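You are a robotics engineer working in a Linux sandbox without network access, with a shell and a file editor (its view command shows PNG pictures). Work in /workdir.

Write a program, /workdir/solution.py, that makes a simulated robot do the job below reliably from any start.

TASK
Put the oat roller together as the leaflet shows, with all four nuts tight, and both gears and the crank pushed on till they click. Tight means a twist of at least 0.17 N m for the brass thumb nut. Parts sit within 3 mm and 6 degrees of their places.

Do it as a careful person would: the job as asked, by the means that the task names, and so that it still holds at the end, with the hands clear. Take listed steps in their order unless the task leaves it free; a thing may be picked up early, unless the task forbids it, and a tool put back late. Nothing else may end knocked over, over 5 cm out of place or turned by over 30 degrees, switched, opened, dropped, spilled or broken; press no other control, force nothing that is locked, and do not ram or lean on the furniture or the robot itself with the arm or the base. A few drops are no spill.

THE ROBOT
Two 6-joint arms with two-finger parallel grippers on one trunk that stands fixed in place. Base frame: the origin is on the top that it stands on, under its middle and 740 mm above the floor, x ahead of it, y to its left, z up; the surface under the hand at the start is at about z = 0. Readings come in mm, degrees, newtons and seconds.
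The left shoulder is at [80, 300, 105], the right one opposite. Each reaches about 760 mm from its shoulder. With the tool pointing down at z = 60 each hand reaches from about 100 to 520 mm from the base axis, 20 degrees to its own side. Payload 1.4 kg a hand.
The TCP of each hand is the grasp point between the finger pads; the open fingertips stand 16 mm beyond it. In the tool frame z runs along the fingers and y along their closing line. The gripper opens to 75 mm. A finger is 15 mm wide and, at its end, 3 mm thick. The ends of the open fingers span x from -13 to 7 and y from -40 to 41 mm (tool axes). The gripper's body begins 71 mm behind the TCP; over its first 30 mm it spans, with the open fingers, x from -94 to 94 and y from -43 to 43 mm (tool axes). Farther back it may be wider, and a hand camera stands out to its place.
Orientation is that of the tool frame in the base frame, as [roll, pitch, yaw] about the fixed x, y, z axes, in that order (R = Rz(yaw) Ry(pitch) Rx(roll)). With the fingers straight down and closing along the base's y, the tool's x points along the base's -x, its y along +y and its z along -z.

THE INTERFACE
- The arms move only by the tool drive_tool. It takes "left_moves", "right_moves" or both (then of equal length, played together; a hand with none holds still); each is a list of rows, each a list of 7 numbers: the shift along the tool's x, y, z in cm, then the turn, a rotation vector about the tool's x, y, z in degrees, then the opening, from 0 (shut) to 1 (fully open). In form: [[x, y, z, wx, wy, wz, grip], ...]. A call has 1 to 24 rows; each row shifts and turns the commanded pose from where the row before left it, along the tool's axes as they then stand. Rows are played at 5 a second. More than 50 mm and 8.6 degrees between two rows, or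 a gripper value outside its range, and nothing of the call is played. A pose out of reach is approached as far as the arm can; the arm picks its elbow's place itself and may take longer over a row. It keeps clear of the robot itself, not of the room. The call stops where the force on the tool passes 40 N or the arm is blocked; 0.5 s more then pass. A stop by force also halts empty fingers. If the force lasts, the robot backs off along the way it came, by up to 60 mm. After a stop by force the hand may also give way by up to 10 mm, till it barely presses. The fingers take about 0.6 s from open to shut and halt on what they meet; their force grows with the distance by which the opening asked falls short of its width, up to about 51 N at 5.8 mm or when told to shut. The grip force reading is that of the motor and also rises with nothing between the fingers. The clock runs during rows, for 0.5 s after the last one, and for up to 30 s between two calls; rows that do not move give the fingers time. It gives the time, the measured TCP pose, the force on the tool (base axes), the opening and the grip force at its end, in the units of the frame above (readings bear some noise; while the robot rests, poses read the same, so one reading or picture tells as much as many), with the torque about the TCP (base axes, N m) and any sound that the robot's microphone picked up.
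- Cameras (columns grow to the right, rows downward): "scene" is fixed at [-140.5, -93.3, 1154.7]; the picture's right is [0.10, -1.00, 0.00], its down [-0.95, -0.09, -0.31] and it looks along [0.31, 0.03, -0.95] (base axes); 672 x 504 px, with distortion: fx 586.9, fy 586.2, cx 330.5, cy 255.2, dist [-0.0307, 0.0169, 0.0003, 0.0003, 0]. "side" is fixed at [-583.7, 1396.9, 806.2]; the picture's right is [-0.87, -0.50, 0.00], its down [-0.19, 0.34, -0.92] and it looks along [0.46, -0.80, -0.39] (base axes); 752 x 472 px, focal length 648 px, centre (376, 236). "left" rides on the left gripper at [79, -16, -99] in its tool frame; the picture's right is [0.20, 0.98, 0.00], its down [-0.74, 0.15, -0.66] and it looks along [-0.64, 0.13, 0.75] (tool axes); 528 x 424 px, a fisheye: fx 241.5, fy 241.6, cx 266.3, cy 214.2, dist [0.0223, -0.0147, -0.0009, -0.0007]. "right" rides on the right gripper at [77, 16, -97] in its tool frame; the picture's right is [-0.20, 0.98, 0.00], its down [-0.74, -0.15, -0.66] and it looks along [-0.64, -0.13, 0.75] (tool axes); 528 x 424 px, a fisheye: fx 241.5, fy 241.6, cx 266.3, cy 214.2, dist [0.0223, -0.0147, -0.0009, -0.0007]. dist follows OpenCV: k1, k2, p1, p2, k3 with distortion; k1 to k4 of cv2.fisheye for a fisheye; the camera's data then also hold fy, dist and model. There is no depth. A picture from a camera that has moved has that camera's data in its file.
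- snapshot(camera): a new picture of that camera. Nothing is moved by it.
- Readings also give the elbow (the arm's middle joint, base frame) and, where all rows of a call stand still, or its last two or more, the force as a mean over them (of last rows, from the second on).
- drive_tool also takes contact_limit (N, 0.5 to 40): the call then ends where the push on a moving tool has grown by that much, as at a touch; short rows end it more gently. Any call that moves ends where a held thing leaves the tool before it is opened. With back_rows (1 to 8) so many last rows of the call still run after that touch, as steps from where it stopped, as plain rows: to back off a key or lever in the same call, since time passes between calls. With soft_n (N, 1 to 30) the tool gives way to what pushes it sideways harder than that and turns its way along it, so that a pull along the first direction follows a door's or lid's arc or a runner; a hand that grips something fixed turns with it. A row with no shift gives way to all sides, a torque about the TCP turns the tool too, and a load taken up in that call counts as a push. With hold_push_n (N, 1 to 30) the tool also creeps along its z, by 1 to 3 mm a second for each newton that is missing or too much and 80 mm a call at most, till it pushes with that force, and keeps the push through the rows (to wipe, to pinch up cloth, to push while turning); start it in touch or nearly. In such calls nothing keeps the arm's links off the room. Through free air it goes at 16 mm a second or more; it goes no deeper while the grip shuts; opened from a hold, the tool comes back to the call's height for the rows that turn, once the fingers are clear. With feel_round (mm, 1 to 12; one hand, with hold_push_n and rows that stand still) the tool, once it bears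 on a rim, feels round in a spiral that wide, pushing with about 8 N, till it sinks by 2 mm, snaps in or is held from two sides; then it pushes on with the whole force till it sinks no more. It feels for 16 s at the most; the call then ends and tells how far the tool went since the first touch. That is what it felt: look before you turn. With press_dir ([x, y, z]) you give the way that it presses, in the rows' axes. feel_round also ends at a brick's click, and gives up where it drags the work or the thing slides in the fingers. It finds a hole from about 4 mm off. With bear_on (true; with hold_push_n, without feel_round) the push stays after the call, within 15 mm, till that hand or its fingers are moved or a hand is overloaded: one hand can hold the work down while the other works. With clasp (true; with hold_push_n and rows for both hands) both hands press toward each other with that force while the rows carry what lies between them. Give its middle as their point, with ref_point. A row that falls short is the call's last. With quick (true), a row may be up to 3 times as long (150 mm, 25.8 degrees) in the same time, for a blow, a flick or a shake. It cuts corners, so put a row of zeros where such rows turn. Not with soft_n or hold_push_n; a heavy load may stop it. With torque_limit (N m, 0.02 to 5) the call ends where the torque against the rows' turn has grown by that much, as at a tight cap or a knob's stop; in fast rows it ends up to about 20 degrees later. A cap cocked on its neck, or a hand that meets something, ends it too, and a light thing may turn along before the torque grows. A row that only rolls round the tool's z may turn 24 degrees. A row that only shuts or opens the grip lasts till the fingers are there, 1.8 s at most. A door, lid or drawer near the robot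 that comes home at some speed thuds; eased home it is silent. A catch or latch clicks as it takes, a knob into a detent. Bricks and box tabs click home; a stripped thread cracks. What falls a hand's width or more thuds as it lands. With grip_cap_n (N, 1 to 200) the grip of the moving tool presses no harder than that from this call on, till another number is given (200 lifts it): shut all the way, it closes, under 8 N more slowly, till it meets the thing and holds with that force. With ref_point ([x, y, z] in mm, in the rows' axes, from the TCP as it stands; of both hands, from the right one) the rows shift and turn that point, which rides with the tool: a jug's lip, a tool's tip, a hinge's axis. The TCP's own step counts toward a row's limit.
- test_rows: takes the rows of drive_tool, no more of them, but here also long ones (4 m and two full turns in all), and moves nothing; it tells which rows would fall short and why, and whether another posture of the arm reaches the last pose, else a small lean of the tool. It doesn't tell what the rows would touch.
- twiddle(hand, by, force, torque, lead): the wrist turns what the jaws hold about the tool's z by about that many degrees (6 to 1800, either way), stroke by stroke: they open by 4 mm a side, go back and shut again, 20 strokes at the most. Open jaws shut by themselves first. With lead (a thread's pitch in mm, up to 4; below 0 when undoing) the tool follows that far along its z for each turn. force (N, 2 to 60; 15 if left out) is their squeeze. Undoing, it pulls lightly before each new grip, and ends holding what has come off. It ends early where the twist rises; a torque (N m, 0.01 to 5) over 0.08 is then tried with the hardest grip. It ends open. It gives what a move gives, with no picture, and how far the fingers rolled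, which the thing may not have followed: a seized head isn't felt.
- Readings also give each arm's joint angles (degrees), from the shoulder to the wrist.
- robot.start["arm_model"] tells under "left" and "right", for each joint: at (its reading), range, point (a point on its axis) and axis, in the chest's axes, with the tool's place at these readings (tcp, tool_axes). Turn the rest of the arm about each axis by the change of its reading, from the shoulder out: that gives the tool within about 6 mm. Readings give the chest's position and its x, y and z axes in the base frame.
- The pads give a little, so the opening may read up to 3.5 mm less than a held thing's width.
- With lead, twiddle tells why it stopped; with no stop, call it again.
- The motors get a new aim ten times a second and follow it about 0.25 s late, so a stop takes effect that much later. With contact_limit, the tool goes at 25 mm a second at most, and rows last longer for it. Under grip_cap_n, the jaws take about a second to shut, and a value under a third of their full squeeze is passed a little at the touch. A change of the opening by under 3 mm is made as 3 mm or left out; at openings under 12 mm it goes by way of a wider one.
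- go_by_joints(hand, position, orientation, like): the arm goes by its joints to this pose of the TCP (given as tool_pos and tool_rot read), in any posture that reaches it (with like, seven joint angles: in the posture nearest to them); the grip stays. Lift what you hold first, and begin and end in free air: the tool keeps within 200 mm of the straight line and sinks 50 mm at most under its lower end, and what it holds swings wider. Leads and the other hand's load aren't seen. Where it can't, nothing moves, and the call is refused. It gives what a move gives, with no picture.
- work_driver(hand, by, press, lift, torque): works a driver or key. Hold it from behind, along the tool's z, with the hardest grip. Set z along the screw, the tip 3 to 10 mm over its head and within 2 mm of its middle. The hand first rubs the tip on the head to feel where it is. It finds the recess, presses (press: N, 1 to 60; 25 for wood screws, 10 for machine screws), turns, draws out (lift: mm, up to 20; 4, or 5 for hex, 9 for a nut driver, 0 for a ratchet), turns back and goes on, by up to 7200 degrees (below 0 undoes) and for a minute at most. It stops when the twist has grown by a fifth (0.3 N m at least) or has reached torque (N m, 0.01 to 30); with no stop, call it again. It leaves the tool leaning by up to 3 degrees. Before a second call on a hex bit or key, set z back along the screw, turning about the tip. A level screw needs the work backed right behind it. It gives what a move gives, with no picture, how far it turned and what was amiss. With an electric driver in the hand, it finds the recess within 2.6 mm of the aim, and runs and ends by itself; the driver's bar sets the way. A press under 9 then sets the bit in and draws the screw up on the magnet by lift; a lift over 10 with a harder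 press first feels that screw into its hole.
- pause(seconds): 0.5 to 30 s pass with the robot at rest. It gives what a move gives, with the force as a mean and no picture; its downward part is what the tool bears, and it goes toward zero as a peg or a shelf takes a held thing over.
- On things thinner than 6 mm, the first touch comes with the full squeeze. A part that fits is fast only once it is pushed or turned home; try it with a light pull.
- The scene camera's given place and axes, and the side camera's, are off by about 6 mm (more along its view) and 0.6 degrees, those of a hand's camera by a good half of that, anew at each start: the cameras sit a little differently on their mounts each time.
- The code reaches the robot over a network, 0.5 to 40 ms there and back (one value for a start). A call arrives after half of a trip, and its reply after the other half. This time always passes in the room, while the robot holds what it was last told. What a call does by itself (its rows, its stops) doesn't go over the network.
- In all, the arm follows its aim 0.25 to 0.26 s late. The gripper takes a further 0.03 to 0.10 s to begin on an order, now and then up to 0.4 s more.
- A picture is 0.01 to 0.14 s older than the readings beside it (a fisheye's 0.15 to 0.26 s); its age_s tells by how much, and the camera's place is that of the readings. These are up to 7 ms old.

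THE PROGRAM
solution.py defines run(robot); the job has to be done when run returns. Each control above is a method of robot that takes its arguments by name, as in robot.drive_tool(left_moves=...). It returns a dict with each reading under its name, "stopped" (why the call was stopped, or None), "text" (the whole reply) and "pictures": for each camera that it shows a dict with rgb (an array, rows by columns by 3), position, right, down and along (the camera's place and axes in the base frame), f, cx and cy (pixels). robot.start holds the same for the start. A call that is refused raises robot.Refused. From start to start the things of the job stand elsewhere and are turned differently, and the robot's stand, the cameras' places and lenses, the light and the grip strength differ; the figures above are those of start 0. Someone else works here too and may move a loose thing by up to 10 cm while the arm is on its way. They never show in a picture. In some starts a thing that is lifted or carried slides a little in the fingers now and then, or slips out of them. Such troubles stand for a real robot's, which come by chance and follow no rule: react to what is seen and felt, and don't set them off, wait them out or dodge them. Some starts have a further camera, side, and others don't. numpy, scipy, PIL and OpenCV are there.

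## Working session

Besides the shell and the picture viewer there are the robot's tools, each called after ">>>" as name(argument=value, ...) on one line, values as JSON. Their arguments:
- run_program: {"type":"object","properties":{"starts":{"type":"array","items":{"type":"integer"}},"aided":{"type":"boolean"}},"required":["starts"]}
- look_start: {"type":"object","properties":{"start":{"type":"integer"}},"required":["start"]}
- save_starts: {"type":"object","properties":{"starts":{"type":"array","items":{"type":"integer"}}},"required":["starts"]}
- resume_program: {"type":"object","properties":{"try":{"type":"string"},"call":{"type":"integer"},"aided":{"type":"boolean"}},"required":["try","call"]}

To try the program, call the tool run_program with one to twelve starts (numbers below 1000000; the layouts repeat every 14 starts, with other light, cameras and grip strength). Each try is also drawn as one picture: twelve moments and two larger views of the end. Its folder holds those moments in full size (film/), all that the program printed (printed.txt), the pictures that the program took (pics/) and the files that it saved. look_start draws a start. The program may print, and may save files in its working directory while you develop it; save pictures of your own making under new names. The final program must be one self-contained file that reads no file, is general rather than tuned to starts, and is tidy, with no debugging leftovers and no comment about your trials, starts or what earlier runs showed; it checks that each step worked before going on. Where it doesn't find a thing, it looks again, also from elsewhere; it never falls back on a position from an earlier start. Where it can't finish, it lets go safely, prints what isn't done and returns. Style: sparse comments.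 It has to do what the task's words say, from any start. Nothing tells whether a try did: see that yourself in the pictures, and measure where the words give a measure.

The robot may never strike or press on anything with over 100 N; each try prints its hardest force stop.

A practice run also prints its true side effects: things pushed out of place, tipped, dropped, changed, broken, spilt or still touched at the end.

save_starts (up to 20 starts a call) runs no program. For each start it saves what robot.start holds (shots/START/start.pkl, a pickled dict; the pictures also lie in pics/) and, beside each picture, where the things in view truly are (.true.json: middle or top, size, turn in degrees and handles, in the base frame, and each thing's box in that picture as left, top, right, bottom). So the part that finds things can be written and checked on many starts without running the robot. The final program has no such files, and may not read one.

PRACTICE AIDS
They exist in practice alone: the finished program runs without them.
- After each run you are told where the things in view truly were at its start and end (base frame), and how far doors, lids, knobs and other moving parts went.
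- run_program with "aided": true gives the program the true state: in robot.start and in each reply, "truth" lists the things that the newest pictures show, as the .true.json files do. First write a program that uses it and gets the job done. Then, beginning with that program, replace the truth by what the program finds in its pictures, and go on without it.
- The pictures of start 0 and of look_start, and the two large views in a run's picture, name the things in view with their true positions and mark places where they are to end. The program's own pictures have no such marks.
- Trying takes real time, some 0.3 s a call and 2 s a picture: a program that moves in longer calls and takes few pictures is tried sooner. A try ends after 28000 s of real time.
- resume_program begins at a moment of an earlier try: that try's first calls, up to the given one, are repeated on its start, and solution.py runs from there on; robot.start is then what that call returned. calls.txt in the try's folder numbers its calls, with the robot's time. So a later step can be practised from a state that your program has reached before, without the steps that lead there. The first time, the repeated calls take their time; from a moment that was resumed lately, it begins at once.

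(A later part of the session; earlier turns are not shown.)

```bash
cd /workdir; cat src/d_parts.py src/e_world.py
```

```text
# ---------------------------------------------------------------- the kit
# Kit frame: origin under the middle of the base, x along the rollers toward the gears, y toward the back stop.

PLATE, FRAME_TOP, BAR_TOP, STUD_TOP, SHAFT_Z = 20.0, 102.0, 112.0, 124.0, 96.5
STUD_X, STUD_Y, ROLLER_Y = 39.0, 42.0, 16.0
STUDS = [(a * STUD_X, b * STUD_Y) for a in (-1, 1) for b in (-1, 1)]
CRADLE_SEATS = ((-30, 25.5), (30, 25.5))


def add_walls(s, lo, hi, wall, paint):
    def ring(x, y, z):
        return [(-x, -y, z), (x, -y, z), (x, y, z), (-x, y, z)]
    loops = [(ring(x, y, z), ring(x - wall, y - wall, z)) for x, y, z in (lo, hi)]
    for k in range(4):
        s.loft(*[[out[k - 1], out[k], inner[k], inner[k - 1]] for out, inner in loops], paint)


def add_roller(s, kind, at=(0, 0)):
    fluted = kind == 'fluted roller'
    s.rod(0, -30, 30, 15.5, 'steel' if fluted else 'dark', at).rod(0, -46, -30, 4.9, 'steel', at)
    s.rod(0, 30, 72 if fluted else 48, 4.9, 'steel', at)
    if not fluted:
        s.rod(0, 48, 58.5, 4, 'steel', at)


@lru_cache(None)
def shape_of(kind, stock=()):
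    s = Shape(1.5 if kind in ('nut', 'white gear', 'brass gear') else 2.5)
    if kind == 'base':
        s.box((-85, 85), (-72, 72), (0, PLATE), 'dark').box((-26, 26), (59.5, 66), (PLATE, 30), 'dark')
        for at in STUDS:
            s.rod(2, PLATE, STUD_TOP, 2.9, 'steel', at)
    elif kind == 'frame':
        s.box((-7.9, 7.9), (-54, 54), (0, 71.5), 'green').box((7.9, 22), (-54, 54), (0, 6), 'green')
        s.prism(0, -7.9, 7.9, [(-10.5, 71.5), (10.5, 71.5), (10.5, 80), (8.5, 82), (-8.5, 82), (-10.5, 80)], 'green')
        s.loft(*[[(x, -46, 6), (x, 46, 6), (x, 3, 58), (x, -3, 58)] for x in (7.9, 10.6)], 'green', False)
        for a in (-1, 1):
            s.prism(0, -7.9, 7.9, [(a * 21.5, 71.5), (a * 54, 71.5), (a * 54, 82), (a * 23.5, 82), (a * 21.5, 80)], 'green')
            s.hole(2, 82, 3.9, (0, a * STUD_Y))
    elif kind == 'bar':
        s.box((-8, 8), (-54, 54), (0, 9.8), 'steel').rod(2, 9.8, 21, 2.3, 'steel')
        s.hole(2, 9.8, 3.8, (0, -STUD_Y)).hole(2, 9.8, 3.8, (0, STUD_Y))
    elif kind == 'nut':
        s.rod(2, 4, 15, 11.75, 'brass').hole(2, 15, 3.1)
    elif kind == 'white gear':
        s.rod(2, 0, 12, 17.6, 'white').hole(2, 12, 3.8).hole(2, 0, 3.8)
    elif kind == 'brass gear':
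        s.rod(2, 0, 12, 14.2, 'brass').hole(2, 12, 5).hole(2, 0, 5)
    elif kind in ROLLERS:
        add_roller(s, kind)
    elif kind == 'crank':
        s.rod(0, 0, 17, 10.8, 'green').hole(0, 0, 5).box((11.2, 17), (-6.5, 6.5), (-55, 0), 'green')
        s.rod(0, 11.2, 17, 6.5, 'green', (0, -55)).rod(0, 21, 58, 11, 'wood', (0, -55), rims=(False, False))
        s.rod(0, 58, 61, 11, 'wood', (0, -55), 8, rims=(False, True))
    elif kind == 'hopper':
        levels = [(30, 20.6, 0), (30, 20.6, 26), (54, 46, 66), (54, 46, 76)]
        for lo, hi in zip(levels, levels[1:]):
            add_walls(s, lo, hi, 3, 'white')
        for a in (-1, 1):
            s.box((a * 30, a * 47), (-20, 20), (0, 4.5), 'white').hole(2, 4.5, 3.6, (a * STUD_X, 0))
    elif kind == 'lid':
        s.box((-56, 56), (-48, 48), (6, 10.8), 'red').box((-49, 49), (-41, 41), (0, 6), 'red').rod(2, 15, 33, 12.5, 'red')
    elif kind == 'box':
        add_walls(s, (29, 58.4, 0), (29, 58.4, 40), 4.4, 'wood')
        s.box((-25, 25), (-55, 55), (0, 4), 'wood').rod(1, -77.5, -62.5, 9.4, 'red', (22, 0))
        s.rod(1, -62.5, -58.4, 5.5, 'red', (22, 0))
    elif kind == 'cradle':
        s.box((-50, 50), (-48, 48), (0, 4), 'wood')
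        for x in ((-44, -34), (34, 44)):
            s.box(x, (-48, 48), (4, 20.5), 'wood')
            for y in ((-48, -37.4), (-22.6, 22.6), (37.4, 48)):
                s.box(x, y, (20.5, 29.5), 'wood')
        for roller, at in zip(stock, CRADLE_SEATS):
            add_roller(s, roller, at)
    elif kind == 'leaflet':
        s.step = 12
        s.prism(1, -213, 213, [(0, 0), (263, 152), (0, 152)], 'steel')
    return s.done()


ROUND = ('nut', 'white gear', 'brass gear')
ROLLERS = ('fluted roller', 'black roller')
COUNT = {'base': 1, 'leaflet': 1, 'lid': 1, 'hopper': 1, 'frame': 2, 'cradle': 1, 'fluted roller': 1, 'black roller': 1,
         'box': 1, 'crank': 1, 'bar': 2, 'white gear': 1, 'brass gear': 1, 'nut': 4}
WEIGHT = {'frame': 4.0, 'bar': 1.3, 'fluted roller': 3.5, 'black roller': 3.5, 'hopper': 0.8, 'lid': 0.8,
          'box': 0.6, 'crank': 0.6}


# ---------------------------------------------------------------- the hand (tool frame)

FINGER = [(15.4, 5.5, -5, 0, 3.1, 3.1), (0, 5.7, -18.4, 0, 5.4, 5), (-30.6, 6.5, -46, 2, 14.5, 4), (-60, 6.1, -80, 3.6, 28, 15)]
FINGER_BULK = [(16, 7, -7, 0, 3.2, 3.2), (0, 7, -21, 0, 5.8, 5.8), (-31, 7.5, -49, 0, 15, 12), (-71, 8, -94, 0, 32, 30)]


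def camera_mount(sign):
    R = np.array([[-sign * 0.2029, -0.7385, -0.6430], [0.9792, -sign * 0.1531, -sign * 0.1331], [0, -0.6566, 0.7542]])
    u, _, vt = np.linalg.svd(R)
    return pose(u @ vt, (79.0, sign * 16.4, -99.5))


def add_fingers(s, sections, opening):
    for side in (-1, 1):
        loops = [[(x, side * (opening / 2 + y), z) for x, y in ((front, inner), (front, outer), (back, rear), (back, inner))]
                 for z, front, back, inner, outer, rear in sections]
        for a, b in zip(loops, loops[1:]):
            s.loft(a, b, 'dark', False)
            s.marks += [s._along(p, q) for p, q in zip(a, b)]
        s.marks += [s._along(loops[0][k], loops[0][k - 1]) for k in range(4)]
    s.lines = s.marks[:1]


@lru_cache(64)
def finger_shape(opening):
    s = Shape(1.5)
    add_fingers(s, FINGER, opening)
    return s.done()


@lru_cache(256)
def hand_shape(opening, sign=None):
    """The room that the hand takes; with sign, that arm's camera is included."""
    s = Shape(12)
    add_fingers(s, FINGER_BULK, opening)
    half = max(45, opening / 2 + 32)
    s.box((-94, 8), (-half, half), (-84, -62), 'dark').box((-88, 0), (-48, 48), (-100, -84), 'dark')
    s.rod(2, -200, -100, 33, 'dark', (-44, 0))
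    if sign:
        y = sign * 16.4
        s.box((60, 99), (y - 17, y + 17), (-120, -82), 'dark').box((-20, 70), sorted((-sign * 8, y + sign * 7)), (-124, -96), 'dark')
    return s.done()


# ---------------------------------------------------------------- what is known: one Kalman filter for arms, cameras and things

def spread(turn_deg, shift_mm):
    return np.r_[np.radians(np.broadcast_to(turn_deg, 3)), np.broadcast_to(shift_mm, 3)].astype(float)


class Thing:
    """A rigid thing; rel is its pose on its parent (a hand, another thing, or the table if None)."""

    def __init__(self, world, kind):
        self.kind, self.shape = kind, shape_of(kind)
        self.at = world.add(np.ones(6))
        self.rel, self.parent = np.eye(4), None
        self.lost, self.match, self.shown, self.sure = True, None, 1.0, 1.0
        self.stood, self.seat, self.turned, self.clicked, self.done = None, None, 0.0, False, False

    @property
    def pose(self):
        return self.rel if self.parent is None else self.parent.pose @ self.rel

    @property
    def middle(self):
        return apply(self.pose, self.shape.middle)

    def jacobian(self, size):
        J = np.zeros((6, size)) if self.parent is None else adjoint(inv(self.rel)) @ self.parent.jacobian(size)
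        J[:, self.at] += np.eye(6)
        return J

    def save(self):
        return self.rel

    def correct(self, saved, dx):
        self.rel = nudge(saved, dx[self.at])


class Track:
    """The edges of one shape that a picture should show."""

    def __init__(self, view, shape, Z, blockers, thing=None):
        self.view, self.thing, self.shape = view, thing, shape
        eye = inv(Z)[:3, 3]
        P = self.shape.edges(eye)
        Pc = apply(Z, P)
        shown = np.flatnonzero(view.inside(Pc, view.lens.project(Pc)))
        for shape, B, swell in [(self.shape, Z, -0.25)] + blockers:
            if len(shown):
                I = inv(B)
                shown = shown[~shape.hides(I[:3, 3], apply(I, Pc[shown]), swell)]
        self.shown = shown
        self.slop = np.zeros(6)
        if len(shown):
            self.lay(Z)

    def lay(self, Z):
        self.Z = Z
        self.P = self.shape.edges(inv(Z)[:3, 3])[self.shown]
        self.uv, self.n, g, length = self.view.trace(apply(Z, self.P), self.shape.along[self.shown] @ Z[:3, :3].T)
        g = g @ Z[:3, :3]
        self.J = np.c_[np.cross(self.P, g), g]
        self.share = np.minimum(length * self.shape.step / 3, 1)

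    def measure(self, Z, reach):
        self.lay(Z)
        self.offset, self.strength = self.view.peaks(self.uv, self.n, reach)

    def normal_equations(self, change, blur):
        offset, w = associate(self.offset, self.strength, self.J @ change, blur)
        self.hit = w * (np.abs(offset - self.J @ change) < 1.0)
        w = w * self.share / (0.3 + 0.4 * blur * blur)
        return self.J.T @ (self.J * w[:, None]), self.J.T @ (w * offset)

    @property
    def quality(self):
        return float(np.minimum(self.hit * 1.6, 1) @ self.share / self.share.sum())

    def slide(self, limit, rng):
        """A sample of the edge points: pixels, doubled normal angles, and how the pixels move with the pose."""
        i = rng.permutation(len(self.P))[:limit]
        J = np.stack([self.view.lens.project(apply(nudge(self.Z, e), self.P[i])) - self.uv[i] for e in np.eye(6) * 1e-3], -1)
        n = self.n[i]
        return self.uv[i], np.c_[n[:, 0] ** 2 - n[:, 1] ** 2, 2 * n[:, 0] * n[:, 1]] * self.share[i, None], J * 1e3


class FingerTrack(Track):
    """The outline of the dark fingers against whatever lies behind them."""

    def __init__(self, view, hand, Z):
        self.view, self.thing, self.shape = view, hand, finger_shape(round(hand.opening, 1))
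        self.shown, self.slop = np.arange(len(self.shape.point)), np.zeros(6)
        self.lay(Z)
        eye, d = inv(Z)[:3, 3], unit(self.J[:, 3:])
        a, b = (self.shape.hides(eye, eye + (self.P + k * d - eye) * 3, 0) for k in (0.7, -0.7))
        self.shown = np.flatnonzero((a != b) & (self.uv[:, 1] < 270))
        self.outward = np.where(a, -1, 1)[self.shown, None, None]
        self.lay(Z)

    def measure(self, Z, reach):
        super().measure(Z, reach)
        n, grey = self.n[:, None], self.view.soft.mean(2)
        inner, outer = (lookup(grey, self.uv[:, None] + self.offset[..., None] * n + k * self.outward * n) for k in (-2, 2))
        self.strength = self.strength * (outer > 1.3 * inner)


def root(S):
    values, vectors = np.linalg.eigh(S)
    return vectors * np.sqrt(np.maximum(values, 0))


def search(parts, rng, count=3000, starts=5):
    """Of unit-normal draws g, the one that best lays edge pixels uv + J g on the edges seen: (score, g)."""
    def score(G, blur):
        total = sum(np.einsum('mni,ni->m', lookup(view.field(blur), uv + (G @ J.reshape(-1, size).T).reshape(len(G), -1, 2)), angle)
                    for view, uv, angle, J in parts)
        return total / weight - 0.003 * np.sum(G * G, 1)

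    J = np.concatenate([p[3] for p in parts])
    size, weight = J.shape[2], sum(np.abs(p[2]).sum() for p in parts)
    metric = np.einsum('nij,nik->jk', J, J) / len(J)
    G = rng.normal(size=(count, size)) * 1.3
    G = G[np.argsort(-score(G, 2.5))[:200]]
    found = []
    while len(G) and len(found) < starts:
        g = G[0]
        G = G[np.einsum('mj,jk,mk->m', G - g, metric, G - g) > 9]
        for pixels, blur in ((2.0, 2.5), (1.2, 1.2), (0.8, 1.2), (0.5, 1.2)):
            tries = g + rng.normal(size=(25 * size, size)) @ root(inv(metric / pixels ** 2 + 4 * np.eye(size))).T
            tries[0] = g
            scores = score(tries, blur)
            g = tries[scores.argmax()]
        found.append((scores.max(), g))
    return max(found, key=lambda f: f[0])


class World:
    MODEL_ERROR = spread(0.12, 0.15)

    def __init__(self):
        self.P = np.zeros((0, 0))
        self.hands, self.eyes = [], []
        self.things = [Thing(self, kind) for kind, count in COUNT.items() for _ in range(count)]
        self.rng = np.random.default_rng(1)

    def add(self, sd):
        start = len(self.P)
        self.P = block_diag(self.P, np.diag(np.square(sd)))
        return slice(start, len(self.P))

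    def of(self, *kinds):
        return [t for t in self.things if t.kind in kinds]

    @property
    def known(self):
        return [t for t in self.things if not t.lost]

    def put(self, thing, rel, parent, sd, axes=None):
        """Sets a thing's pose anew; sd is along the axes of the pose `axes` (given in the thing's frame)."""
        thing.rel, thing.parent, thing.lost = rel, parent, False
        self.P[thing.at, :] = self.P[:, thing.at] = 0
        self.loosen(thing, sd, axes)

    def loosen(self, thing, sd, axes=None):
        A = np.eye(6) if axes is None else adjoint(axes)
        self.P[thing.at, thing.at] += A @ np.diag(np.square(sd)) @ A.T

    def hand_over(self, thing, parent):
        """Lets a thing ride on another parent from now on."""
        J, T = thing.jacobian(len(self.P)), thing.pose
        thing.parent, thing.rel = parent, T if parent is None else inv(parent.pose) @ T
        if parent is not None:
            J = J - adjoint(inv(thing.rel)) @ parent.jacobian(len(self.P))
        self.P[thing.at, :] = J @ self.P
        self.P[:, thing.at] = self.P @ J.T

    def tie(self, thing, eye):
        """Takes in that a thing on the table was placed from one picture, and so shares that camera's error."""
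        A, ray = np.zeros((6, 6)), apply(inv(eye.camera), thing.middle)
        for k, error in enumerate(np.eye(6) * 1e-4):
            C = nudge(eye.camera, error)
            way = C[:3, :3] @ ray
            spot = C[:3, 3] + way * (thing.middle[2] - C[2, 3]) / way[2]
            T = shift(*spot) @ rz(yaw_of(C @ inv(eye.camera))) @ shift(*-thing.middle) @ thing.pose
            A[:, k] = twist_of(inv(thing.pose) @ T) * 1e4
        self.P[thing.at, :] += A @ self.P[eye.at, :]
        self.P[:, thing.at] += self.P[:, eye.at] @ A.T

    def keep(self):
        return [(x, x.save()) for x in self.things + self.eyes]

    def pin(self, thing, rel, sd, axes=None):
        """Takes in that a thing must be at rel on its parent, to within sd."""
        A = np.eye(6) if axes is None else adjoint(axes)
        S = self.P[thing.at, thing.at] + A @ np.diag(np.square(sd)) @ A.T
        gain = self.P[:, thing.at] @ inv(S)
        self.correct(self.keep(), gain @ twist_of(inv(thing.rel) @ rel))
        self.P -= gain @ S @ gain.T

    def put_on_table(self, thing, T, mm, deg):
        deg = 0.01 if thing.kind in ROUND and abs(T[2, 2]) > 0.9 else deg
        self.put(thing, T, None, spread((0.05, 0.05, deg), (mm, mm, 0.08)), pose(T[:3, :3].T, thing.shape.middle))

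    def blockers(self, eye, skip):
        I = inv(eye.camera)
        out = [(t.shape, I @ t.pose, 0.6) for t in self.known if t is not skip]
        return out + [(hand_shape(round(h.opening)), I @ h.pose, 0.5 if h is eye else 12) for h in self.hands]

    def tracks(self, view, eye, things):
        I = inv(eye.camera)
        out = []
        for t in things:
            if not t.lost and t.kind != 'leaflet' and np.linalg.norm(apply(I, t.middle)) < eye.sight:
                track = Track(view, t.shape, I @ t.pose, self.blockers(eye, t), t)
                if len(track.shown) > 10 and track.share.sum() > 8:
                    out.append(track)
        return out

    def linearise(self, eye, tracks):
        size, I = len(self.P), inv(eye.camera)
        Jc = eye.camera_jacobian(size)
        Zs = [I @ t.thing.pose for t in tracks]
        return Zs, np.vstack([t.thing.jacobian(size) - adjoint(inv(Z)) @ Jc for t, Z in zip(tracks, Zs)])

    def solve(self, eye, tracks, state, schedule):
        """Iterated update; state holds the saved estimate and the correction so far."""
        saved, dx = state
        R = block_diag(*[adjoint(shift(*t.shape.middle)) @ np.diag(self.MODEL_ERROR ** 2)
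                         @ adjoint(shift(*t.shape.middle)).T for t in tracks])
        for reach, blur in schedule:
            Zs, A = self.linearise(eye, tracks)
            S = A @ self.P @ A.T + R
            for t, Z in zip(tracks, Zs):
                t.measure(nudge(Z, t.slop), reach)
            y = y0 = A @ dx + np.concatenate([t.slop for t in tracks])
            for _ in range(3):
                H, b = zip(*[t.normal_equations(d, blur) for t, d in zip(tracks, (y - y0).reshape(-1, 6))])
                H = block_diag(*H)
                gain = inv(np.eye(len(S)) + H @ S)
                u = gain @ (np.concatenate(b) + H @ y0)
                y = S @ u
            dx[:] = self.P @ A.T @ u
            for t, slop in zip(tracks, (R @ u).reshape(-1, 6)):
                t.slop = slop
            self.correct(saved, dx)
        B = self.P @ A.T
        return B @ gain @ H @ B.T

    def correct(self, saved, dx):
        for item, value in saved:
            item.correct(value, dx)

    def seek(self, view, eye, tracks, state, P):
        """A coarse search over what the covariance P leaves open; True if that was more than a pixel or two."""
        A = self.linearise(eye, tracks)[1]
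        parts = [t.slide(max(25, 300 // len(tracks)), self.rng) for t in tracks]
        L = root(P)
        J = np.concatenate([p[2] @ a for p, a in zip(parts, np.split(A @ L, len(tracks)))])
        _, sizes, ways = np.linalg.svd(J.reshape(-1, len(L)) / np.sqrt(len(J)), full_matrices=False)
        if sizes[0] < 1.3:
            return False
        ways = ways[:6].T
        _, g = search([(view, np.vstack([p[0] for p in parts]), np.vstack([p[1] for p in parts]), J @ ways)], self.rng)
        state[1][:] += L @ ways @ g
        self.correct(*state)
        return True

    def observe(self, eye, view, things=None, fingers=False):
        """Updates everything from one picture; each thing's match says how well it showed (None: not in view)."""
        things = self.things if things is None else things
        state = self.keep(), np.zeros(len(self.P))
        own = np.zeros(len(self.P), bool)
        for t in self.things:
            own[t.at] = True
        for t in things:
            t.match = None
        tracks = self.tracks(view, eye, things)
        fixed = [t for t in tracks if t.thing.parent is not eye]
        if fixed:
            P = self.P - self.P[:, own] @ np.linalg.solve(self.P[np.ix_(own, own)] + 1e-10 * np.eye(own.sum()), self.P[own])
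            if self.seek(view, eye, fixed, state, P if eye.settled else self.P):
                tracks = self.tracks(view, eye, things)
        sought = False
        for t in tracks:
            at, P = t.thing.at, np.zeros_like(self.P)
            P[at, at] = self.P[at, at]
            if eye.settled or t.thing.parent is eye:
                sought |= self.seek(view, eye, [t], state, P)
        if sought:
            tracks = self.tracks(view, eye, things)
        extra = [FingerTrack(view, eye, inv(eye.camera) @ eye.pose)] if fingers else []
        if not tracks + extra:
            return []
        wide = [(12, 6), (9, 4), (7, 3)] if not eye.settled else []
        self.solve(eye, tracks + extra, state, wide + [(5, 2), (4, 1.3), (3, 0.9)])
        for t in tracks:
            t.thing.match = t.quality
        good = [t for t in tracks if t.quality > 0.38] + [t for t in extra if t.quality > 0.5]
        if good:
            self.P -= self.solve(eye, good, state, [(3, 0.9), (3, 0.7)])
            self.P = (self.P + self.P.T) / 2
        else:
            self.correct(state[0], 0 * state[1])
        return tracks + extra

    def widen(self, eye, view, thing, spreads, axes):
        """Where a thing showed poorly, seeks it farther and farther off in the same picture."""
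        for sd in spreads:
            match, saved, P = thing.match, self.keep(), self.P.copy()
            if match is None or match > 0.62:
                break
            self.loosen(thing, sd, axes)
            self.observe(eye, view, [thing])
            if (thing.match or 0) < max(match + 0.06, 0.47):
                thing.match, self.P = match, P
                self.correct(saved, np.zeros(len(P)))


class FixedEye:
    sight, q = 3000.0, None

    def __init__(self, world, pic):
        self.camera, self.settled = camera_pose(pic), False
        self.at = world.add(spread(0.6, (5, 5, 12)))
        world.eyes.append(self)

    def camera_at(self, q):
        return self.camera

    def camera_jacobian(self, size):
        J = np.zeros((6, size))
        J[:, self.at] = np.eye(6)
        return J

    def save(self):
        return self.camera

    def correct(self, saved, dx):
        self.camera = nudge(saved, dx[self.at])


class ArmModel:
    """Where an arm truly is for given readings: the errors of its mount, its joints and its camera."""
    CAMERA, STAND, ZERO, SAG, GAIN, PLAY = (slice(6 * i, 6 * i + 6) for i in range(6))
    PLAY_SD = np.array([0.05, 0.05, 0.05, 0.1, 0.1, 0.1])
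    MID = np.array([0, 10, 100, 60, 90, 0])
    MASSES = ((1, (0, 0, 132), 12), (2, (-50, 0, 120), 10), (3, (-40, 0, 50), 4.5), (4, (0, 0, 30), 4), (5, (14, 0, 71), 6))

    def __init__(self, world, side):
        self.world, self.side, self.chain = world, side, Chain(side)
        self.mount = camera_mount(self.chain.sign)
        self.error = np.zeros(36)
        self.at = world.add(np.r_[spread(0.3, (2, 2, 5)), spread((0.8, 0.8, 0.01), (8, 8, 4)), 1, 1, 1, 3, 3, 3,
                                  0, 0.08, 0.08, 0.5, 0.7, 0.7, np.full(6, 0.3), self.PLAY_SD])
        self.q = self.seen_at = self.MID
        self.opening, self.load, self.looks = 75.0, 0.0, 0
        world.hands.append(self)
        world.eyes.append(self)

    @property
    def settled(self):
        return self.looks > 1

    def torques(self, q):
        F = self.chain.frames(q)
        masses = [(k, apply(F[k], p), w) for k, p, w in self.MASSES + ((5, TCP_FROM_WRIST, self.load),)]
        out = []
        for j, a in enumerate(self.chain.axes(F)):
            m = sum(w * (p - F[j][..., :3, 3]) for k, p, w in masses if k >= j) / 1000
            out.append(m[..., 0] * a[..., 1] - m[..., 1] * a[..., 0])
        return np.stack(out, -1)

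    def stand(self, e):
        foot = shift(*self.chain.foot[:2])
        return nudge(foot, e[self.STAND]) @ inv(foot)

    def joint_error(self, q, e, torques):
        return e[self.ZERO] + e[self.SAG] * torques + e[self.GAIN] * (q - self.MID) / 100 + e[self.PLAY]

    def links(self, q):
        F = self.chain.frames(q + self.joint_error(q, self.error, self.torques(q)))
        return [self.stand(self.error) @ f for f in F]

    def tool_at(self, q):
        return self.links(q)[-1] @ shift(*TCP_FROM_WRIST)

    def joints_for(self, T, exact=True):
        """The readings at which the tool is truly at T, and their least margin to a limit."""
        true, margin = self.chain.inverse(inv(self.stand(self.error)) @ T)
        q = true - self.joint_error(true, self.error, 0)
        q = true - self.joint_error(q, self.error, self.torques(q) if exact else np.array([0, 6, 5, 0.3, 0, 0]))
        inner = np.minimum(q - Q_LOW, Q_HIGH - q).min(-1)
        return q, np.where(true[..., 2] < STRAIGHT + 0.01, margin, np.minimum(inner, np.minimum(q[..., 2], true[..., 2]) - STRAIGHT - 8))

    @property
    def pose(self):
        key = self.q.tobytes() + self.error.tobytes() + bytes([int(10 * self.load)])
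        if self.__dict__.get('key') != key:
            self.key, self.tool, self.slopes = key, self.tool_at(self.q), None
        return self.tool

    @property
    def camera(self):
        return self.pose @ nudge(self.mount, self.error[self.CAMERA])

    def camera_at(self, q):
        return self.tool_at(q) @ nudge(self.mount, self.error[self.CAMERA])

    @property
    def sight(self):
        return max(520.0, 1.7 * self.camera[2, 3])

    def jacobian(self, size):
        I = inv(self.pose)
        if self.slopes is None:
            torques = self.torques(self.q)
            true, stand = self.q + self.joint_error(self.q, self.error, torques), self.stand(self.error)
            D = I @ stand @ self.chain.forward(true + 1e-3 * np.eye(6))
            J = np.stack([D[:, 2, 1], D[:, 0, 2], D[:, 1, 0], *D[:, :3, 3].T]) * 1e3
            foot = adjoint(I @ stand @ shift(*self.chain.foot[:2]))
            self.slopes = np.hstack([np.zeros((6, 6)), foot, J, J * torques, J * (self.q - self.MID) / 100, J])
        out = np.zeros((6, size))
        out[:, self.at] = self.slopes
        return out

    def camera_jacobian(self, size):
        J = adjoint(inv(self.camera) @ self.pose) @ self.jacobian(size)
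        J[:, self.at.start:self.at.start + 6] += np.eye(6)
        return J

    def forget_play(self, keep):
        at, P = slice(self.at.stop - 6, self.at.stop), self.world.P
        self.error[self.PLAY] *= keep
        P[at, :] *= keep
        P[:, at] *= keep
        P[at, at] += np.diag(self.PLAY_SD ** 2 * (1 - keep * keep))

    def save(self):
        return self.error.copy()

    def correct(self, saved, dx):
        self.error = saved + dx[self.at]
```

```bash
cd /workdir; cat src/g_plan.py src/h_marm.py
```

```text
# ---------------------------------------------------------------- keeping clear

def beads(a, b, radius, count):
    return np.c_[np.linspace(a, b, count), np.full(count, radius)]


LINK_BALLS = ((1, beads((0, 0, 130), (0, 0, 225), 38, 3)), (2, beads((0, 0, 0), (-50, 0, 10), 52, 2)),
              (2, beads((-60, 0, 50), (-60, 0, 245), 38, 6)), (3, beads((0, 0, 0), (0, 0, 74), 42, 3)),
              (3, beads((-55, 0, 74), (-55, 0, 74), 42, 1)))
FIXED_BALLS = np.vstack([beads((0, 0, 5), (0, 0, 25), 48, 2), beads((0, 0, 65), (0, 0, 65), 38, 1),
                         beads((0, 0, 75), (-165, 0, 600), 28, 22), beads((-70, 0, 560), (-110, 0, 780), 80, 4)]
                        + [beads((60, y, 10), (75, y, 110), 52, 4) for y in (-300, 300)])
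FOOT_PLATES = np.array([(x, s * y, 4) for s in (-1, 1) for x in range(22, 103, 8) for y in range(200, 401, 8)], float)


def arm_balls(arm, q, hand=True):
    """Centres (..., n, 3) and radii (n) of the spheres round an arm and what it holds."""
    F = arm.links(q)
    sets = [(F[k], balls) for k, balls in LINK_BALLS]
    if hand:
        tool = F[5] @ shift(*TCP_FROM_WRIST)
        sets.append((tool, hand_shape(5 * int(np.ceil(arm.grip / 5)), arm.chain.sign).balls))
        sets += [(tool @ t.rel, t.shape.balls) for t in arm.world.things if t.parent is arm]
    return np.concatenate([apply(T, b[:, :3]) for T, b in sets], -2), np.concatenate([b[:, 3] for _, b in sets])


class Room:
    """Everything that one arm must keep clear of. `extra` holds (shape, pose) pairs that are not there yet."""

    def __init__(self, arm, skip=(), extra=(), alone=False, slack=0.0):
        self.arm, self.slack, world = arm, slack, arm.world
        solids = [(t.shape, t.pose) for t in world.things if t not in skip and not t.lost and t.parent is not arm]
        P = np.vstack([FOOT_PLATES] + [apply(T, shape.skin[0]) for shape, T in solids + list(extra)])
        self.points = P[P[:, 2] > 2]
        self.tree = cKDTree(self.points)
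        others = [] if alone else [np.column_stack(arm_balls(h, h.q)) for h in world.hands if h is not arm]
        self.balls = np.vstack([FIXED_BALLS] + [b + [0, 0, 0, 12] for b in others])
        self.walls = [inv(t.pose)[0] - [0, 0, 0, 230] for t in world.of('leaflet') if not t.lost]

    def ball_gaps(self, q, hand=True):
        C, r = arm_balls(self.arm, q, hand)
        d = np.minimum(self.tree.query(C, distance_upper_bound=75)[0], C[..., 2])
        for wall in self.walls:
            d = np.minimum(d, -(C @ wall[:3] + wall[3]))
        flat = C.reshape(-1, 3)
        near = self.balls[cKDTree(flat).query(self.balls[:, :3])[0] < self.balls[:, 3] + 75]
        if len(near):
            d = np.minimum(d, (cdist(flat, near[:, :3]) - near[:, 3]).min(1).reshape(d.shape))
        for k in range(4):
            d[..., 13:] = np.minimum(d[..., 13:], np.linalg.norm(C[..., 13:, :] - C[..., k, None, :], axis=-1) - r[k] - 8)
        return np.minimum(d - r, 20)

    def hand_gap(self, T, opening):
        """The least room (mm) round the hand at T; its body counts as nearer than its fingers."""
        shape, I = hand_shape(round(opening), self.arm.chain.sign), inv(T)
        extra = np.where(np.arange(len(shape.solids)) < 6, 0.0, 4.0)
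        corners = apply(T, shape.hull)
        gaps = [corners[:, 2].min() - 4 * (shape.hull[corners[:, 2].argmin(), 2] < -20), 12.0]
        P = apply(I, self.points[np.all((self.points > corners.min(0) - 14) & (self.points < corners.max(0) + 14), 1)])
        P = P[np.all((P > shape.hull.min(0) - 14) & (P < shape.hull.max(0) + 14), 1)]
        if len(P):
            gaps.append((shape.depth(P) - extra).min())
        own = np.column_stack(arm_balls(self.arm, self.arm.joints_for(T, False)[0], False))[:4]
        balls, covers = np.vstack([self.balls, own]), shape.balls
        gaps.append((cdist(apply(I, balls[:, :3]), covers[:, :3]) - balls[:, 3:] - covers[:, 3]).min())
        gaps += [-(corners @ wall[:3] + wall[3]).max() for wall in self.walls]
        return min(gaps)

    def crowding(self, poses, opening):
        """A cost for passing through these tool poses; infinite if something is in the way."""
        room, least = 12.0, 1 - self.slack
        for T in poses:
            room = min(room, self.hand_gap(T, opening))
            if room < least:
                return np.inf
        room = min(room, self.ball_gaps(self.arm.joints_for(poses, False)[0], False).min())
        return 4 / (max(room, 1) + 1) - 0.3 + max(1 - room, 0) if room >= least else np.inf

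    def best(self, paths, costs, opening, patience=60):
        """Of some paths (n, k, 4, 4) of the tool, the cheapest one that can be followed: (cost, index)."""
        costs = costs + strain(self.arm, paths, self.slack).max(1)
        found = (np.inf, None)
        for i in np.argsort(costs)[:patience]:
            if costs[i] >= found[0] - 0.1:
                break
            cost = costs[i] + self.crowding(paths[i], opening)
            if cost < found[0]:
                found = (cost, i)
        return found

    def raised(self, q, lift, pull):
        """The posture q with the wrist lifted and drawn toward a middle distance."""
        foot = self.arm.chain.foot
        w = self.arm.chain.frames(q)[3][:3, 3] - foot
        r = w[0] * np.cos(np.radians(q[0])) + w[1] * np.sin(np.radians(self.arm.chain.sign * q[0])) - 20
        w = np.array([r + pull * (210 - r), w[2] + lift])
        d, fore = np.clip(np.linalg.norm(w), 150, 505), np.hypot(*FORE)
        elbow = np.arccos((d * d - UPPER ** 2 - fore ** 2) / (2 * UPPER * fore))
        shoulder = np.degrees(np.arctan2(*w) - np.arctan2(fore * np.sin(elbow), UPPER + fore * np.cos(elbow)))
        elbow = np.degrees(elbow) + STRAIGHT
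        return np.clip([q[0], shoulder, elbow, q[1:4].sum() - shoulder - elbow, q[4], q[5]], Q_LOW + 4, Q_HIGH - 4)

    def route(self, a, b):
        """Joint waypoints from a to b that keep clear, or None."""
        ends = self.ball_gaps(np.array([a, b]))
        places = arm_balls(self.arm, np.array([a, b]))[0]

        def shortfall(Q, margin):
            C = arm_balls(self.arm, Q)[0]
            need = [gaps - 2 + 0.2 * np.maximum(np.linalg.norm(C - c, axis=-1) - 45, 0) for gaps, c in zip(ends, places)]
            return np.max(np.minimum(np.minimum(*need), margin) - self.ball_gaps(Q))

        def clear(p, q, margin):
            key = frozenset((p.tobytes(), q.tobytes())), margin
            if key not in tried:
                Q = np.linspace(p, q, int(span(p, q) / 14) + 2)
                tried[key] = all(shortfall(part, margin) <= 0 for part in (Q[2::5], Q) if len(part))
            return tried[key]

        def span(p, q):
            return np.abs(p - q) @ [6.5, 6, 5, 3.5, 2.5, 1.8]

        def length(way):
            return sum(map(span, way, way[1:]))

        def exits(q, margin):
            T = self.arm.chain.forward(q)
            asides = [T @ shift(z=-50)] + [moved(T, rz(a)[:3, :3] @ (45, 0, 15)) for a in range(0, 360, 45)]
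            steps = [[q, p] for p, room in zip(*self.arm.chain.inverse(np.array(asides))) if room > 2]
            found = []
            for way in [[q]] + steps:
                if len(found) < 10 and clear(q, way[-1], margin):
                    lifted = [self.raised(way[-1], lift, pull) for lift in (40, 90, 150, 230) for pull in (0, 0.35, 1)]
                    found += [way] + [way + [p] for p in lifted if clear(way[-1], p, margin)]
            return found

        tried, rng = {}, np.random.default_rng(0)
        for margin in (16, 6):
            if clear(a, b, margin):
                return np.array([a, b])
            ups = exits(a, margin), exits(b, margin)
            if not all(ups):
                continue
            ways = sorted((p + q[::-1] for p, q in product(*ups)), key=length)
            for way in ways[:60] + ways[60::3]:
                if all(clear(p, q, margin) for p, q in zip(way, way[1:])):
                    return np.array(way)
            for _ in range(150):
                p, q = (up[rng.integers(len(up))] for up in ups)
                between = p[-1] + rng.random(6) * (q[-1] - p[-1]) + rng.normal(size=6) * [8, 0, 0, 25, 25, 25]
                between = self.raised(between, rng.uniform(0, 150), rng.random())
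                if clear(p[-1], between, margin) and clear(q[-1], between, margin):
                    return np.array(p + [between] + q[::-1])
        return None


def strain(arm, poses, slack=0.0):
    """A cost for tool poses near the joints' limits; infinite beyond them."""
    margin = arm.joints_for(poses, False)[1]
    return np.where(margin > 3 - slack, 8 / np.maximum(margin, 2.5), np.inf)


# ---------------------------------------------------------------- ways to hold things

class Grip:
    def __init__(self, tool, centre, width, cost):
        self.tool, self.centre, self.width, self.cost = tool, np.array(centre, float), width, cost

    def opening(self, spare):
        return max(self.width + 2 * spare, 13)


def grips(centre, closing, width, leans, depth, cost=0.0, flips=(0, 180)):
    """Grips from above (along the thing's -z), the contact `depth` beyond the TCP."""
    anchor = pose(np.array([np.cross(closing, (0, 0, -1)), closing, (0, 0, -1)]).T, centre)
    return [Grip(anchor @ rz(flip) @ ry(lean) @ shift(z=-depth), centre, width, cost + (lean / 55) ** 2)
            for flip in flips for lean in leans]


@lru_cache(None)
def grips_of(kind):
    X, Y, leans = (1, 0, 0), (0, 1, 0), (-55, -47, -40, -30, -15, 0, 15, 30, 45)
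    out = []
    if kind == 'frame':
        for y, z in ((-38, 68), (-26, 66), (0, 71), (26, 66), (38, 68)):
            out += grips((0, y, z), X, 15.8, leans, 7.5, abs(y) / 30)
    elif kind == 'box':
        out = grips((0, -70.5, 22), X, 18.8, leans, 7) + grips((0, -74.5, 23), X, 18.8, leans, 9, 0.5)
        for a in (-1, 1):
            out += grips((a * 26.8, 0, 35.5), X, 4.4, leans, 11.5, 0.6)
            for x, flip in ((-1.8, 0), (1.8, 180)):
                out += grips((x, a * 56.2, 36.5), Y, 4.4, (-20,), 12, 1.0, (flip,))
    elif kind in ROLLERS:
        for x, (depth, cost) in product((-8, 0, 8), ((8, 0), (12.5, 0.6))):
            out += grips((x, 0, 0), Y, 31, leans, depth, cost + abs(x) / 30)
        out += grips((0, 0, 12), X, 60, (-15, 0, 15), 12, 0.8) + grips((0, 0, 13.5), X, 60, (-45, -38, -28, 28), 13.5, 1.0)
    elif kind == 'bar':
        for az in range(0, 180, 15):
            out += grips((0, 0, 16.5), rz(az)[:3, 0], 4.8, (-15, 0, 15), 11.8, 0, (0,))
            out += grips((0, 0, 18), rz(az)[:3, 0], 4.8, (-45, -38, -28, 28), 13, 0.2, (0,))
    elif kind == 'nut':
        out = grips((0, 0, 9.5), X, 23.5, leans[3:-1], 10, 0, (0,)) + grips((0, 0, 11), X, 23.5, leans, 13, 0.3, (0,))
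    elif kind in ROUND:
        width = 35 if kind == 'white gear' else 27.5
        out = grips((0, 0, 7.5), X, width, leans[3:-1], 12, 0, (0,)) + grips((0, 0, 9), X, width, leans, 13.5, 0.3, (0,))
    elif kind == 'crank':
        lying = [grips((14, -z, 0), X, 6, leans, 10, z / 50) for z in (24, 32)] + [grips((40, -55, 0), Y, 22, leans, 9, 1)]
        for g, side in product(sum(lying, []), (90, -90)):
            turned = rx(90) if side > 0 else rx(90) @ ry(180) @ shift(-2 * g.centre[0])
            out.append(Grip(turned @ g.tool, apply(turned, g.centre), g.width, g.cost))
    elif kind == 'hopper':
        for k in (-20, 0, 20):
            out += grips((k, 44.5, 71.5), Y, 3, leans, 11.5, abs(k) / 30) + grips((52.5, k, 71.5), X, 3, leans, 11.5, 0.2 + abs(k) / 30)
    elif kind == 'lid':
        for az in range(0, 180, 15):
            out += grips((0, 0, 24), rz(az)[:3, 0], 25, leans, 8, 0, (0,))
    elif kind == 'base':
        for at, az in product(STUDS, range(0, 360, 30)):
            out += grips((*at, 100), rz(az)[:3, 0], 5.8, (-60, -45, -30, -15, 0), 2, 0, (0,))
    own = shape_of(kind).skin[0]
    return [g for g in out if hand_shape(round(g.width + 1.6)).depth(apply(inv(g.tool), own)).min() > 0.1]


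@lru_cache(None)
def symmetries(kind):
    if kind in ROLLERS:
        return rx(np.arange(0, 360, 10.0))
    return rz(np.arange(0, 360, 15.0 if kind in ROUND else 180.0 if kind in ('bar', 'hopper', 'lid') else 360.0))


# ---------------------------------------------------------------- moving an arm

UP = np.array([0.0, 0.0, 1.0])
STIFFNESS = np.array([300, 440, 400, 11, 14.5, 11]) * np.pi / 180


class Trouble(Exception):
    """A step did not work; it may be tried again."""


class Arm(ArmModel):
    """`aim` is the commanded pose as far as it is known, `target` the readings it should lead to."""

    def __init__(self, robot, world, side):
        super().__init__(world, side)
        self.robot, self.clicked, self.hold, self.place = robot, False, None, None
        self.read(robot.start)
        self.target, self.aim, self.grip = self.q, self.chain.forward(self.q), self.opening
        self.push = None

    def read(self, reply):
        R = Rotation.from_euler('xyz', reply[self.side + '_tool_rot'], degrees=True).as_matrix()
        self.q = self.chain.inverse(pose(R, reply[self.side + '_tool_pos']))[0]
        self.opening, self.squeeze = reply[self.side + '_opening'], reply[self.side + '_finger_force']
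        self.force = np.array(reply.get(self.side + '_mean force', reply[self.side + '_force']), float)
        self.torque = np.array(reply[self.side + '_wrist_torque'], float)
        self.stopped = reply.get('stopped')
        self.clicked |= any(sound in line for line in reply.get('text', '').split('\n') if 'heard' in line for sound in ('snap', 'click'))
        self.note(reply)  #D

    @property
    def held(self):
        return next((t for t in self.world.things if t.parent is self), None)

    def give(self, q, push=None):
        """How far the soft joints must be aimed beyond q to carry the load and put a (point, force) on it."""
        loads = [push] if push else []
        if self.held and self.load:
            loads.append((apply(self.held.rel, self.held.shape.middle), self.load * UP))
        return sum((self.chain.effort(q, *load) for load in loads), np.zeros(np.shape(q))) / STIFFNESS

    def resync(self):
        self.target, self.push = self.q, None
        self.aim = self.chain.forward(self.q + self.give(self.q))

    def play(self, aims, grips, **options):
        rows, stride = [], 3 if options.get('quick') else 1
        for B, grip in zip(aims, grips):
            d, a = gap(self.aim, B)
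            count, A = int(max(d / 48, a / 8.3) / stride) + 1, self.aim
            for k in range(count):
                C = blend(A, B, (k + 1) / count)
                step, self.aim = twist_of(inv(self.aim) @ C), C
                rows.append([*map(float, step[3:] / 10), *map(float, np.degrees(step[:3])), min(grip, 75) / 75])
        self.grip = grips[-1]
        calls = -(-len(rows) // 24)
        for k in range(calls):
            part = rows[k * len(rows) // calls:(k + 1) * len(rows) // calls]
            reply = self.robot.drive_tool(**{self.side + '_moves': part}, **options)
            self.read(reply)
            if self.held and self.load and self.opening < max(self.hold.width - 6, 0.8):
                self.lose()
            if self.stopped or 'out of reach' in reply['text']:
                self.stopped = self.stopped or 'out of reach'
                self.resync()
                return False
        return True

    def lose(self):
        thing, self.load = self.held, 0.0
        self.world.put_on_table(thing, moved(thing.pose, -thing.middle[2] * UP), 30, 30)
        thing.lost = True
        self.resync()
        raise Trouble('the %s slipped out of the fingers' % thing.kind)

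    def follow(self, way, pace=35, trust=0.5, push=None, grip=None, rest=2, **options):
        """Goes through joint waypoints; in free air, `trust` of the remaining error is learnt."""
        way = [self.target, *way]
        Q = np.vstack([np.linspace(a, b, int(np.abs(a - b).max()) + 2) for a, b in zip(way, way[1:])])
        share = np.linspace(0, 1, len(Q))[:, None]
        Q = Q + share * self.give(Q, push) + (1 - share) * self.give(Q, self.push)
        T = self.chain.forward(Q)
        turns = np.degrees(np.linalg.norm(log_rot(np.swapaxes(T[:-1, :3, :3], 1, 2) @ T[1:, :3, :3]), axis=1))
        time = np.cumsum(np.r_[0, np.maximum(np.linalg.norm(np.diff(T[:, :3, 3], axis=0), axis=1) / pace,
                                             turns / (20 if options.get('quick') else min(7.5, pace / 2))) + 1e-9])
        count = int(time[-1] + 1 + 1.2 * (time[-1] > 1))
        speed = np.minimum(np.minimum(np.arange(count), np.arange(count)[::-1]) + 1, 2.0)
        at = np.cumsum(speed) / speed.sum() * time[-1]
        aims = self.chain.forward(np.stack([np.interp(at, time, joint) for joint in Q.T], -1))
        aims = [*aims, *[aims[-1]] * rest]
        self.target, self.push = way[-1], push
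        if not self.play(aims, [self.grip if grip is None else grip] * len(aims), **options):
            return False
        self.aim = blend(self.aim, self.chain.forward(self.q + self.give(self.q, push)), trust)
        return True

    def line(self, T, pace=12, **options):
        A = self.tool_at(self.target)
        count = int(max(gap(A, T)) / 5) + 1
        Q, margin = self.joints_for(np.array([blend(A, T, (k + 1) / count) for k in range(count)]))
        if margin.min() < -3:
            raise Trouble('a pose is out of reach')
        return self.follow(np.clip(Q, Q_LOW - 1, Q_HIGH + 1), pace, **options)

    def retreat(self, distance=36):
        """Draws the hand back along its fingers, as far as the joints allow."""
        ways = [self.pose @ shift(z=-distance * k) for k in (1, 0.8, 0.6)] + [moved(self.pose, distance * k * UP) for k in (0.7, 0.4)]
        for T in ways:
            if self.joints_for(T)[1] > -2.5:
                return self.line(T, 8)

    def settle(self, T, point, free=UP, within=0.35):
        """Brings a point of the tool frame to where T has it; along `free` a larger error is let pass."""
        for _ in range(5):
            error = apply(self.pose, point) - apply(T, point)
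            if np.linalg.norm(error - 0.65 * free * (error @ free)) < within and gap(self.pose, T)[1] < 0.5:
                break
            self.line(T, trust=0.6)
        log('settle', np.round(error, 2))  #D

    def travel(self, q, grip=None):
        self.grip = max(self.grip, grip or 0)
        way = Room(self).route(self.target, q)
        if way is None:
            raise Trouble('no clear way for the %s arm' % self.side)
        if not self.follow(way[1:], 32 if self.held else 42, grip=grip):
            raise Trouble('the %s arm was stopped on its way: %s' % (self.side, self.stopped))

    def fingers(self, opening, **options):
        return self.play([self.aim] * 2, [opening] * 2, **options)

    def picture(self):
        self.forget_play(np.exp(-np.abs(self.q - self.seen_at).max() / 15))
        self.seen_at = self.q
        return self.robot.snapshot(camera=self.side)['pictures'][self.side]

    def look(self, view=None):
        self.view = view or View(self.picture())
        before = self.camera  #D
        for _ in range(1 if self.settled else 2):
            tracks = self.world.observe(self, self.view, None, self.held is None and self.opening > 12)
            self.looks += sum(t.quality > 0.5 for t in tracks) > 2
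        self.drawn(tracks, before)  #D
```

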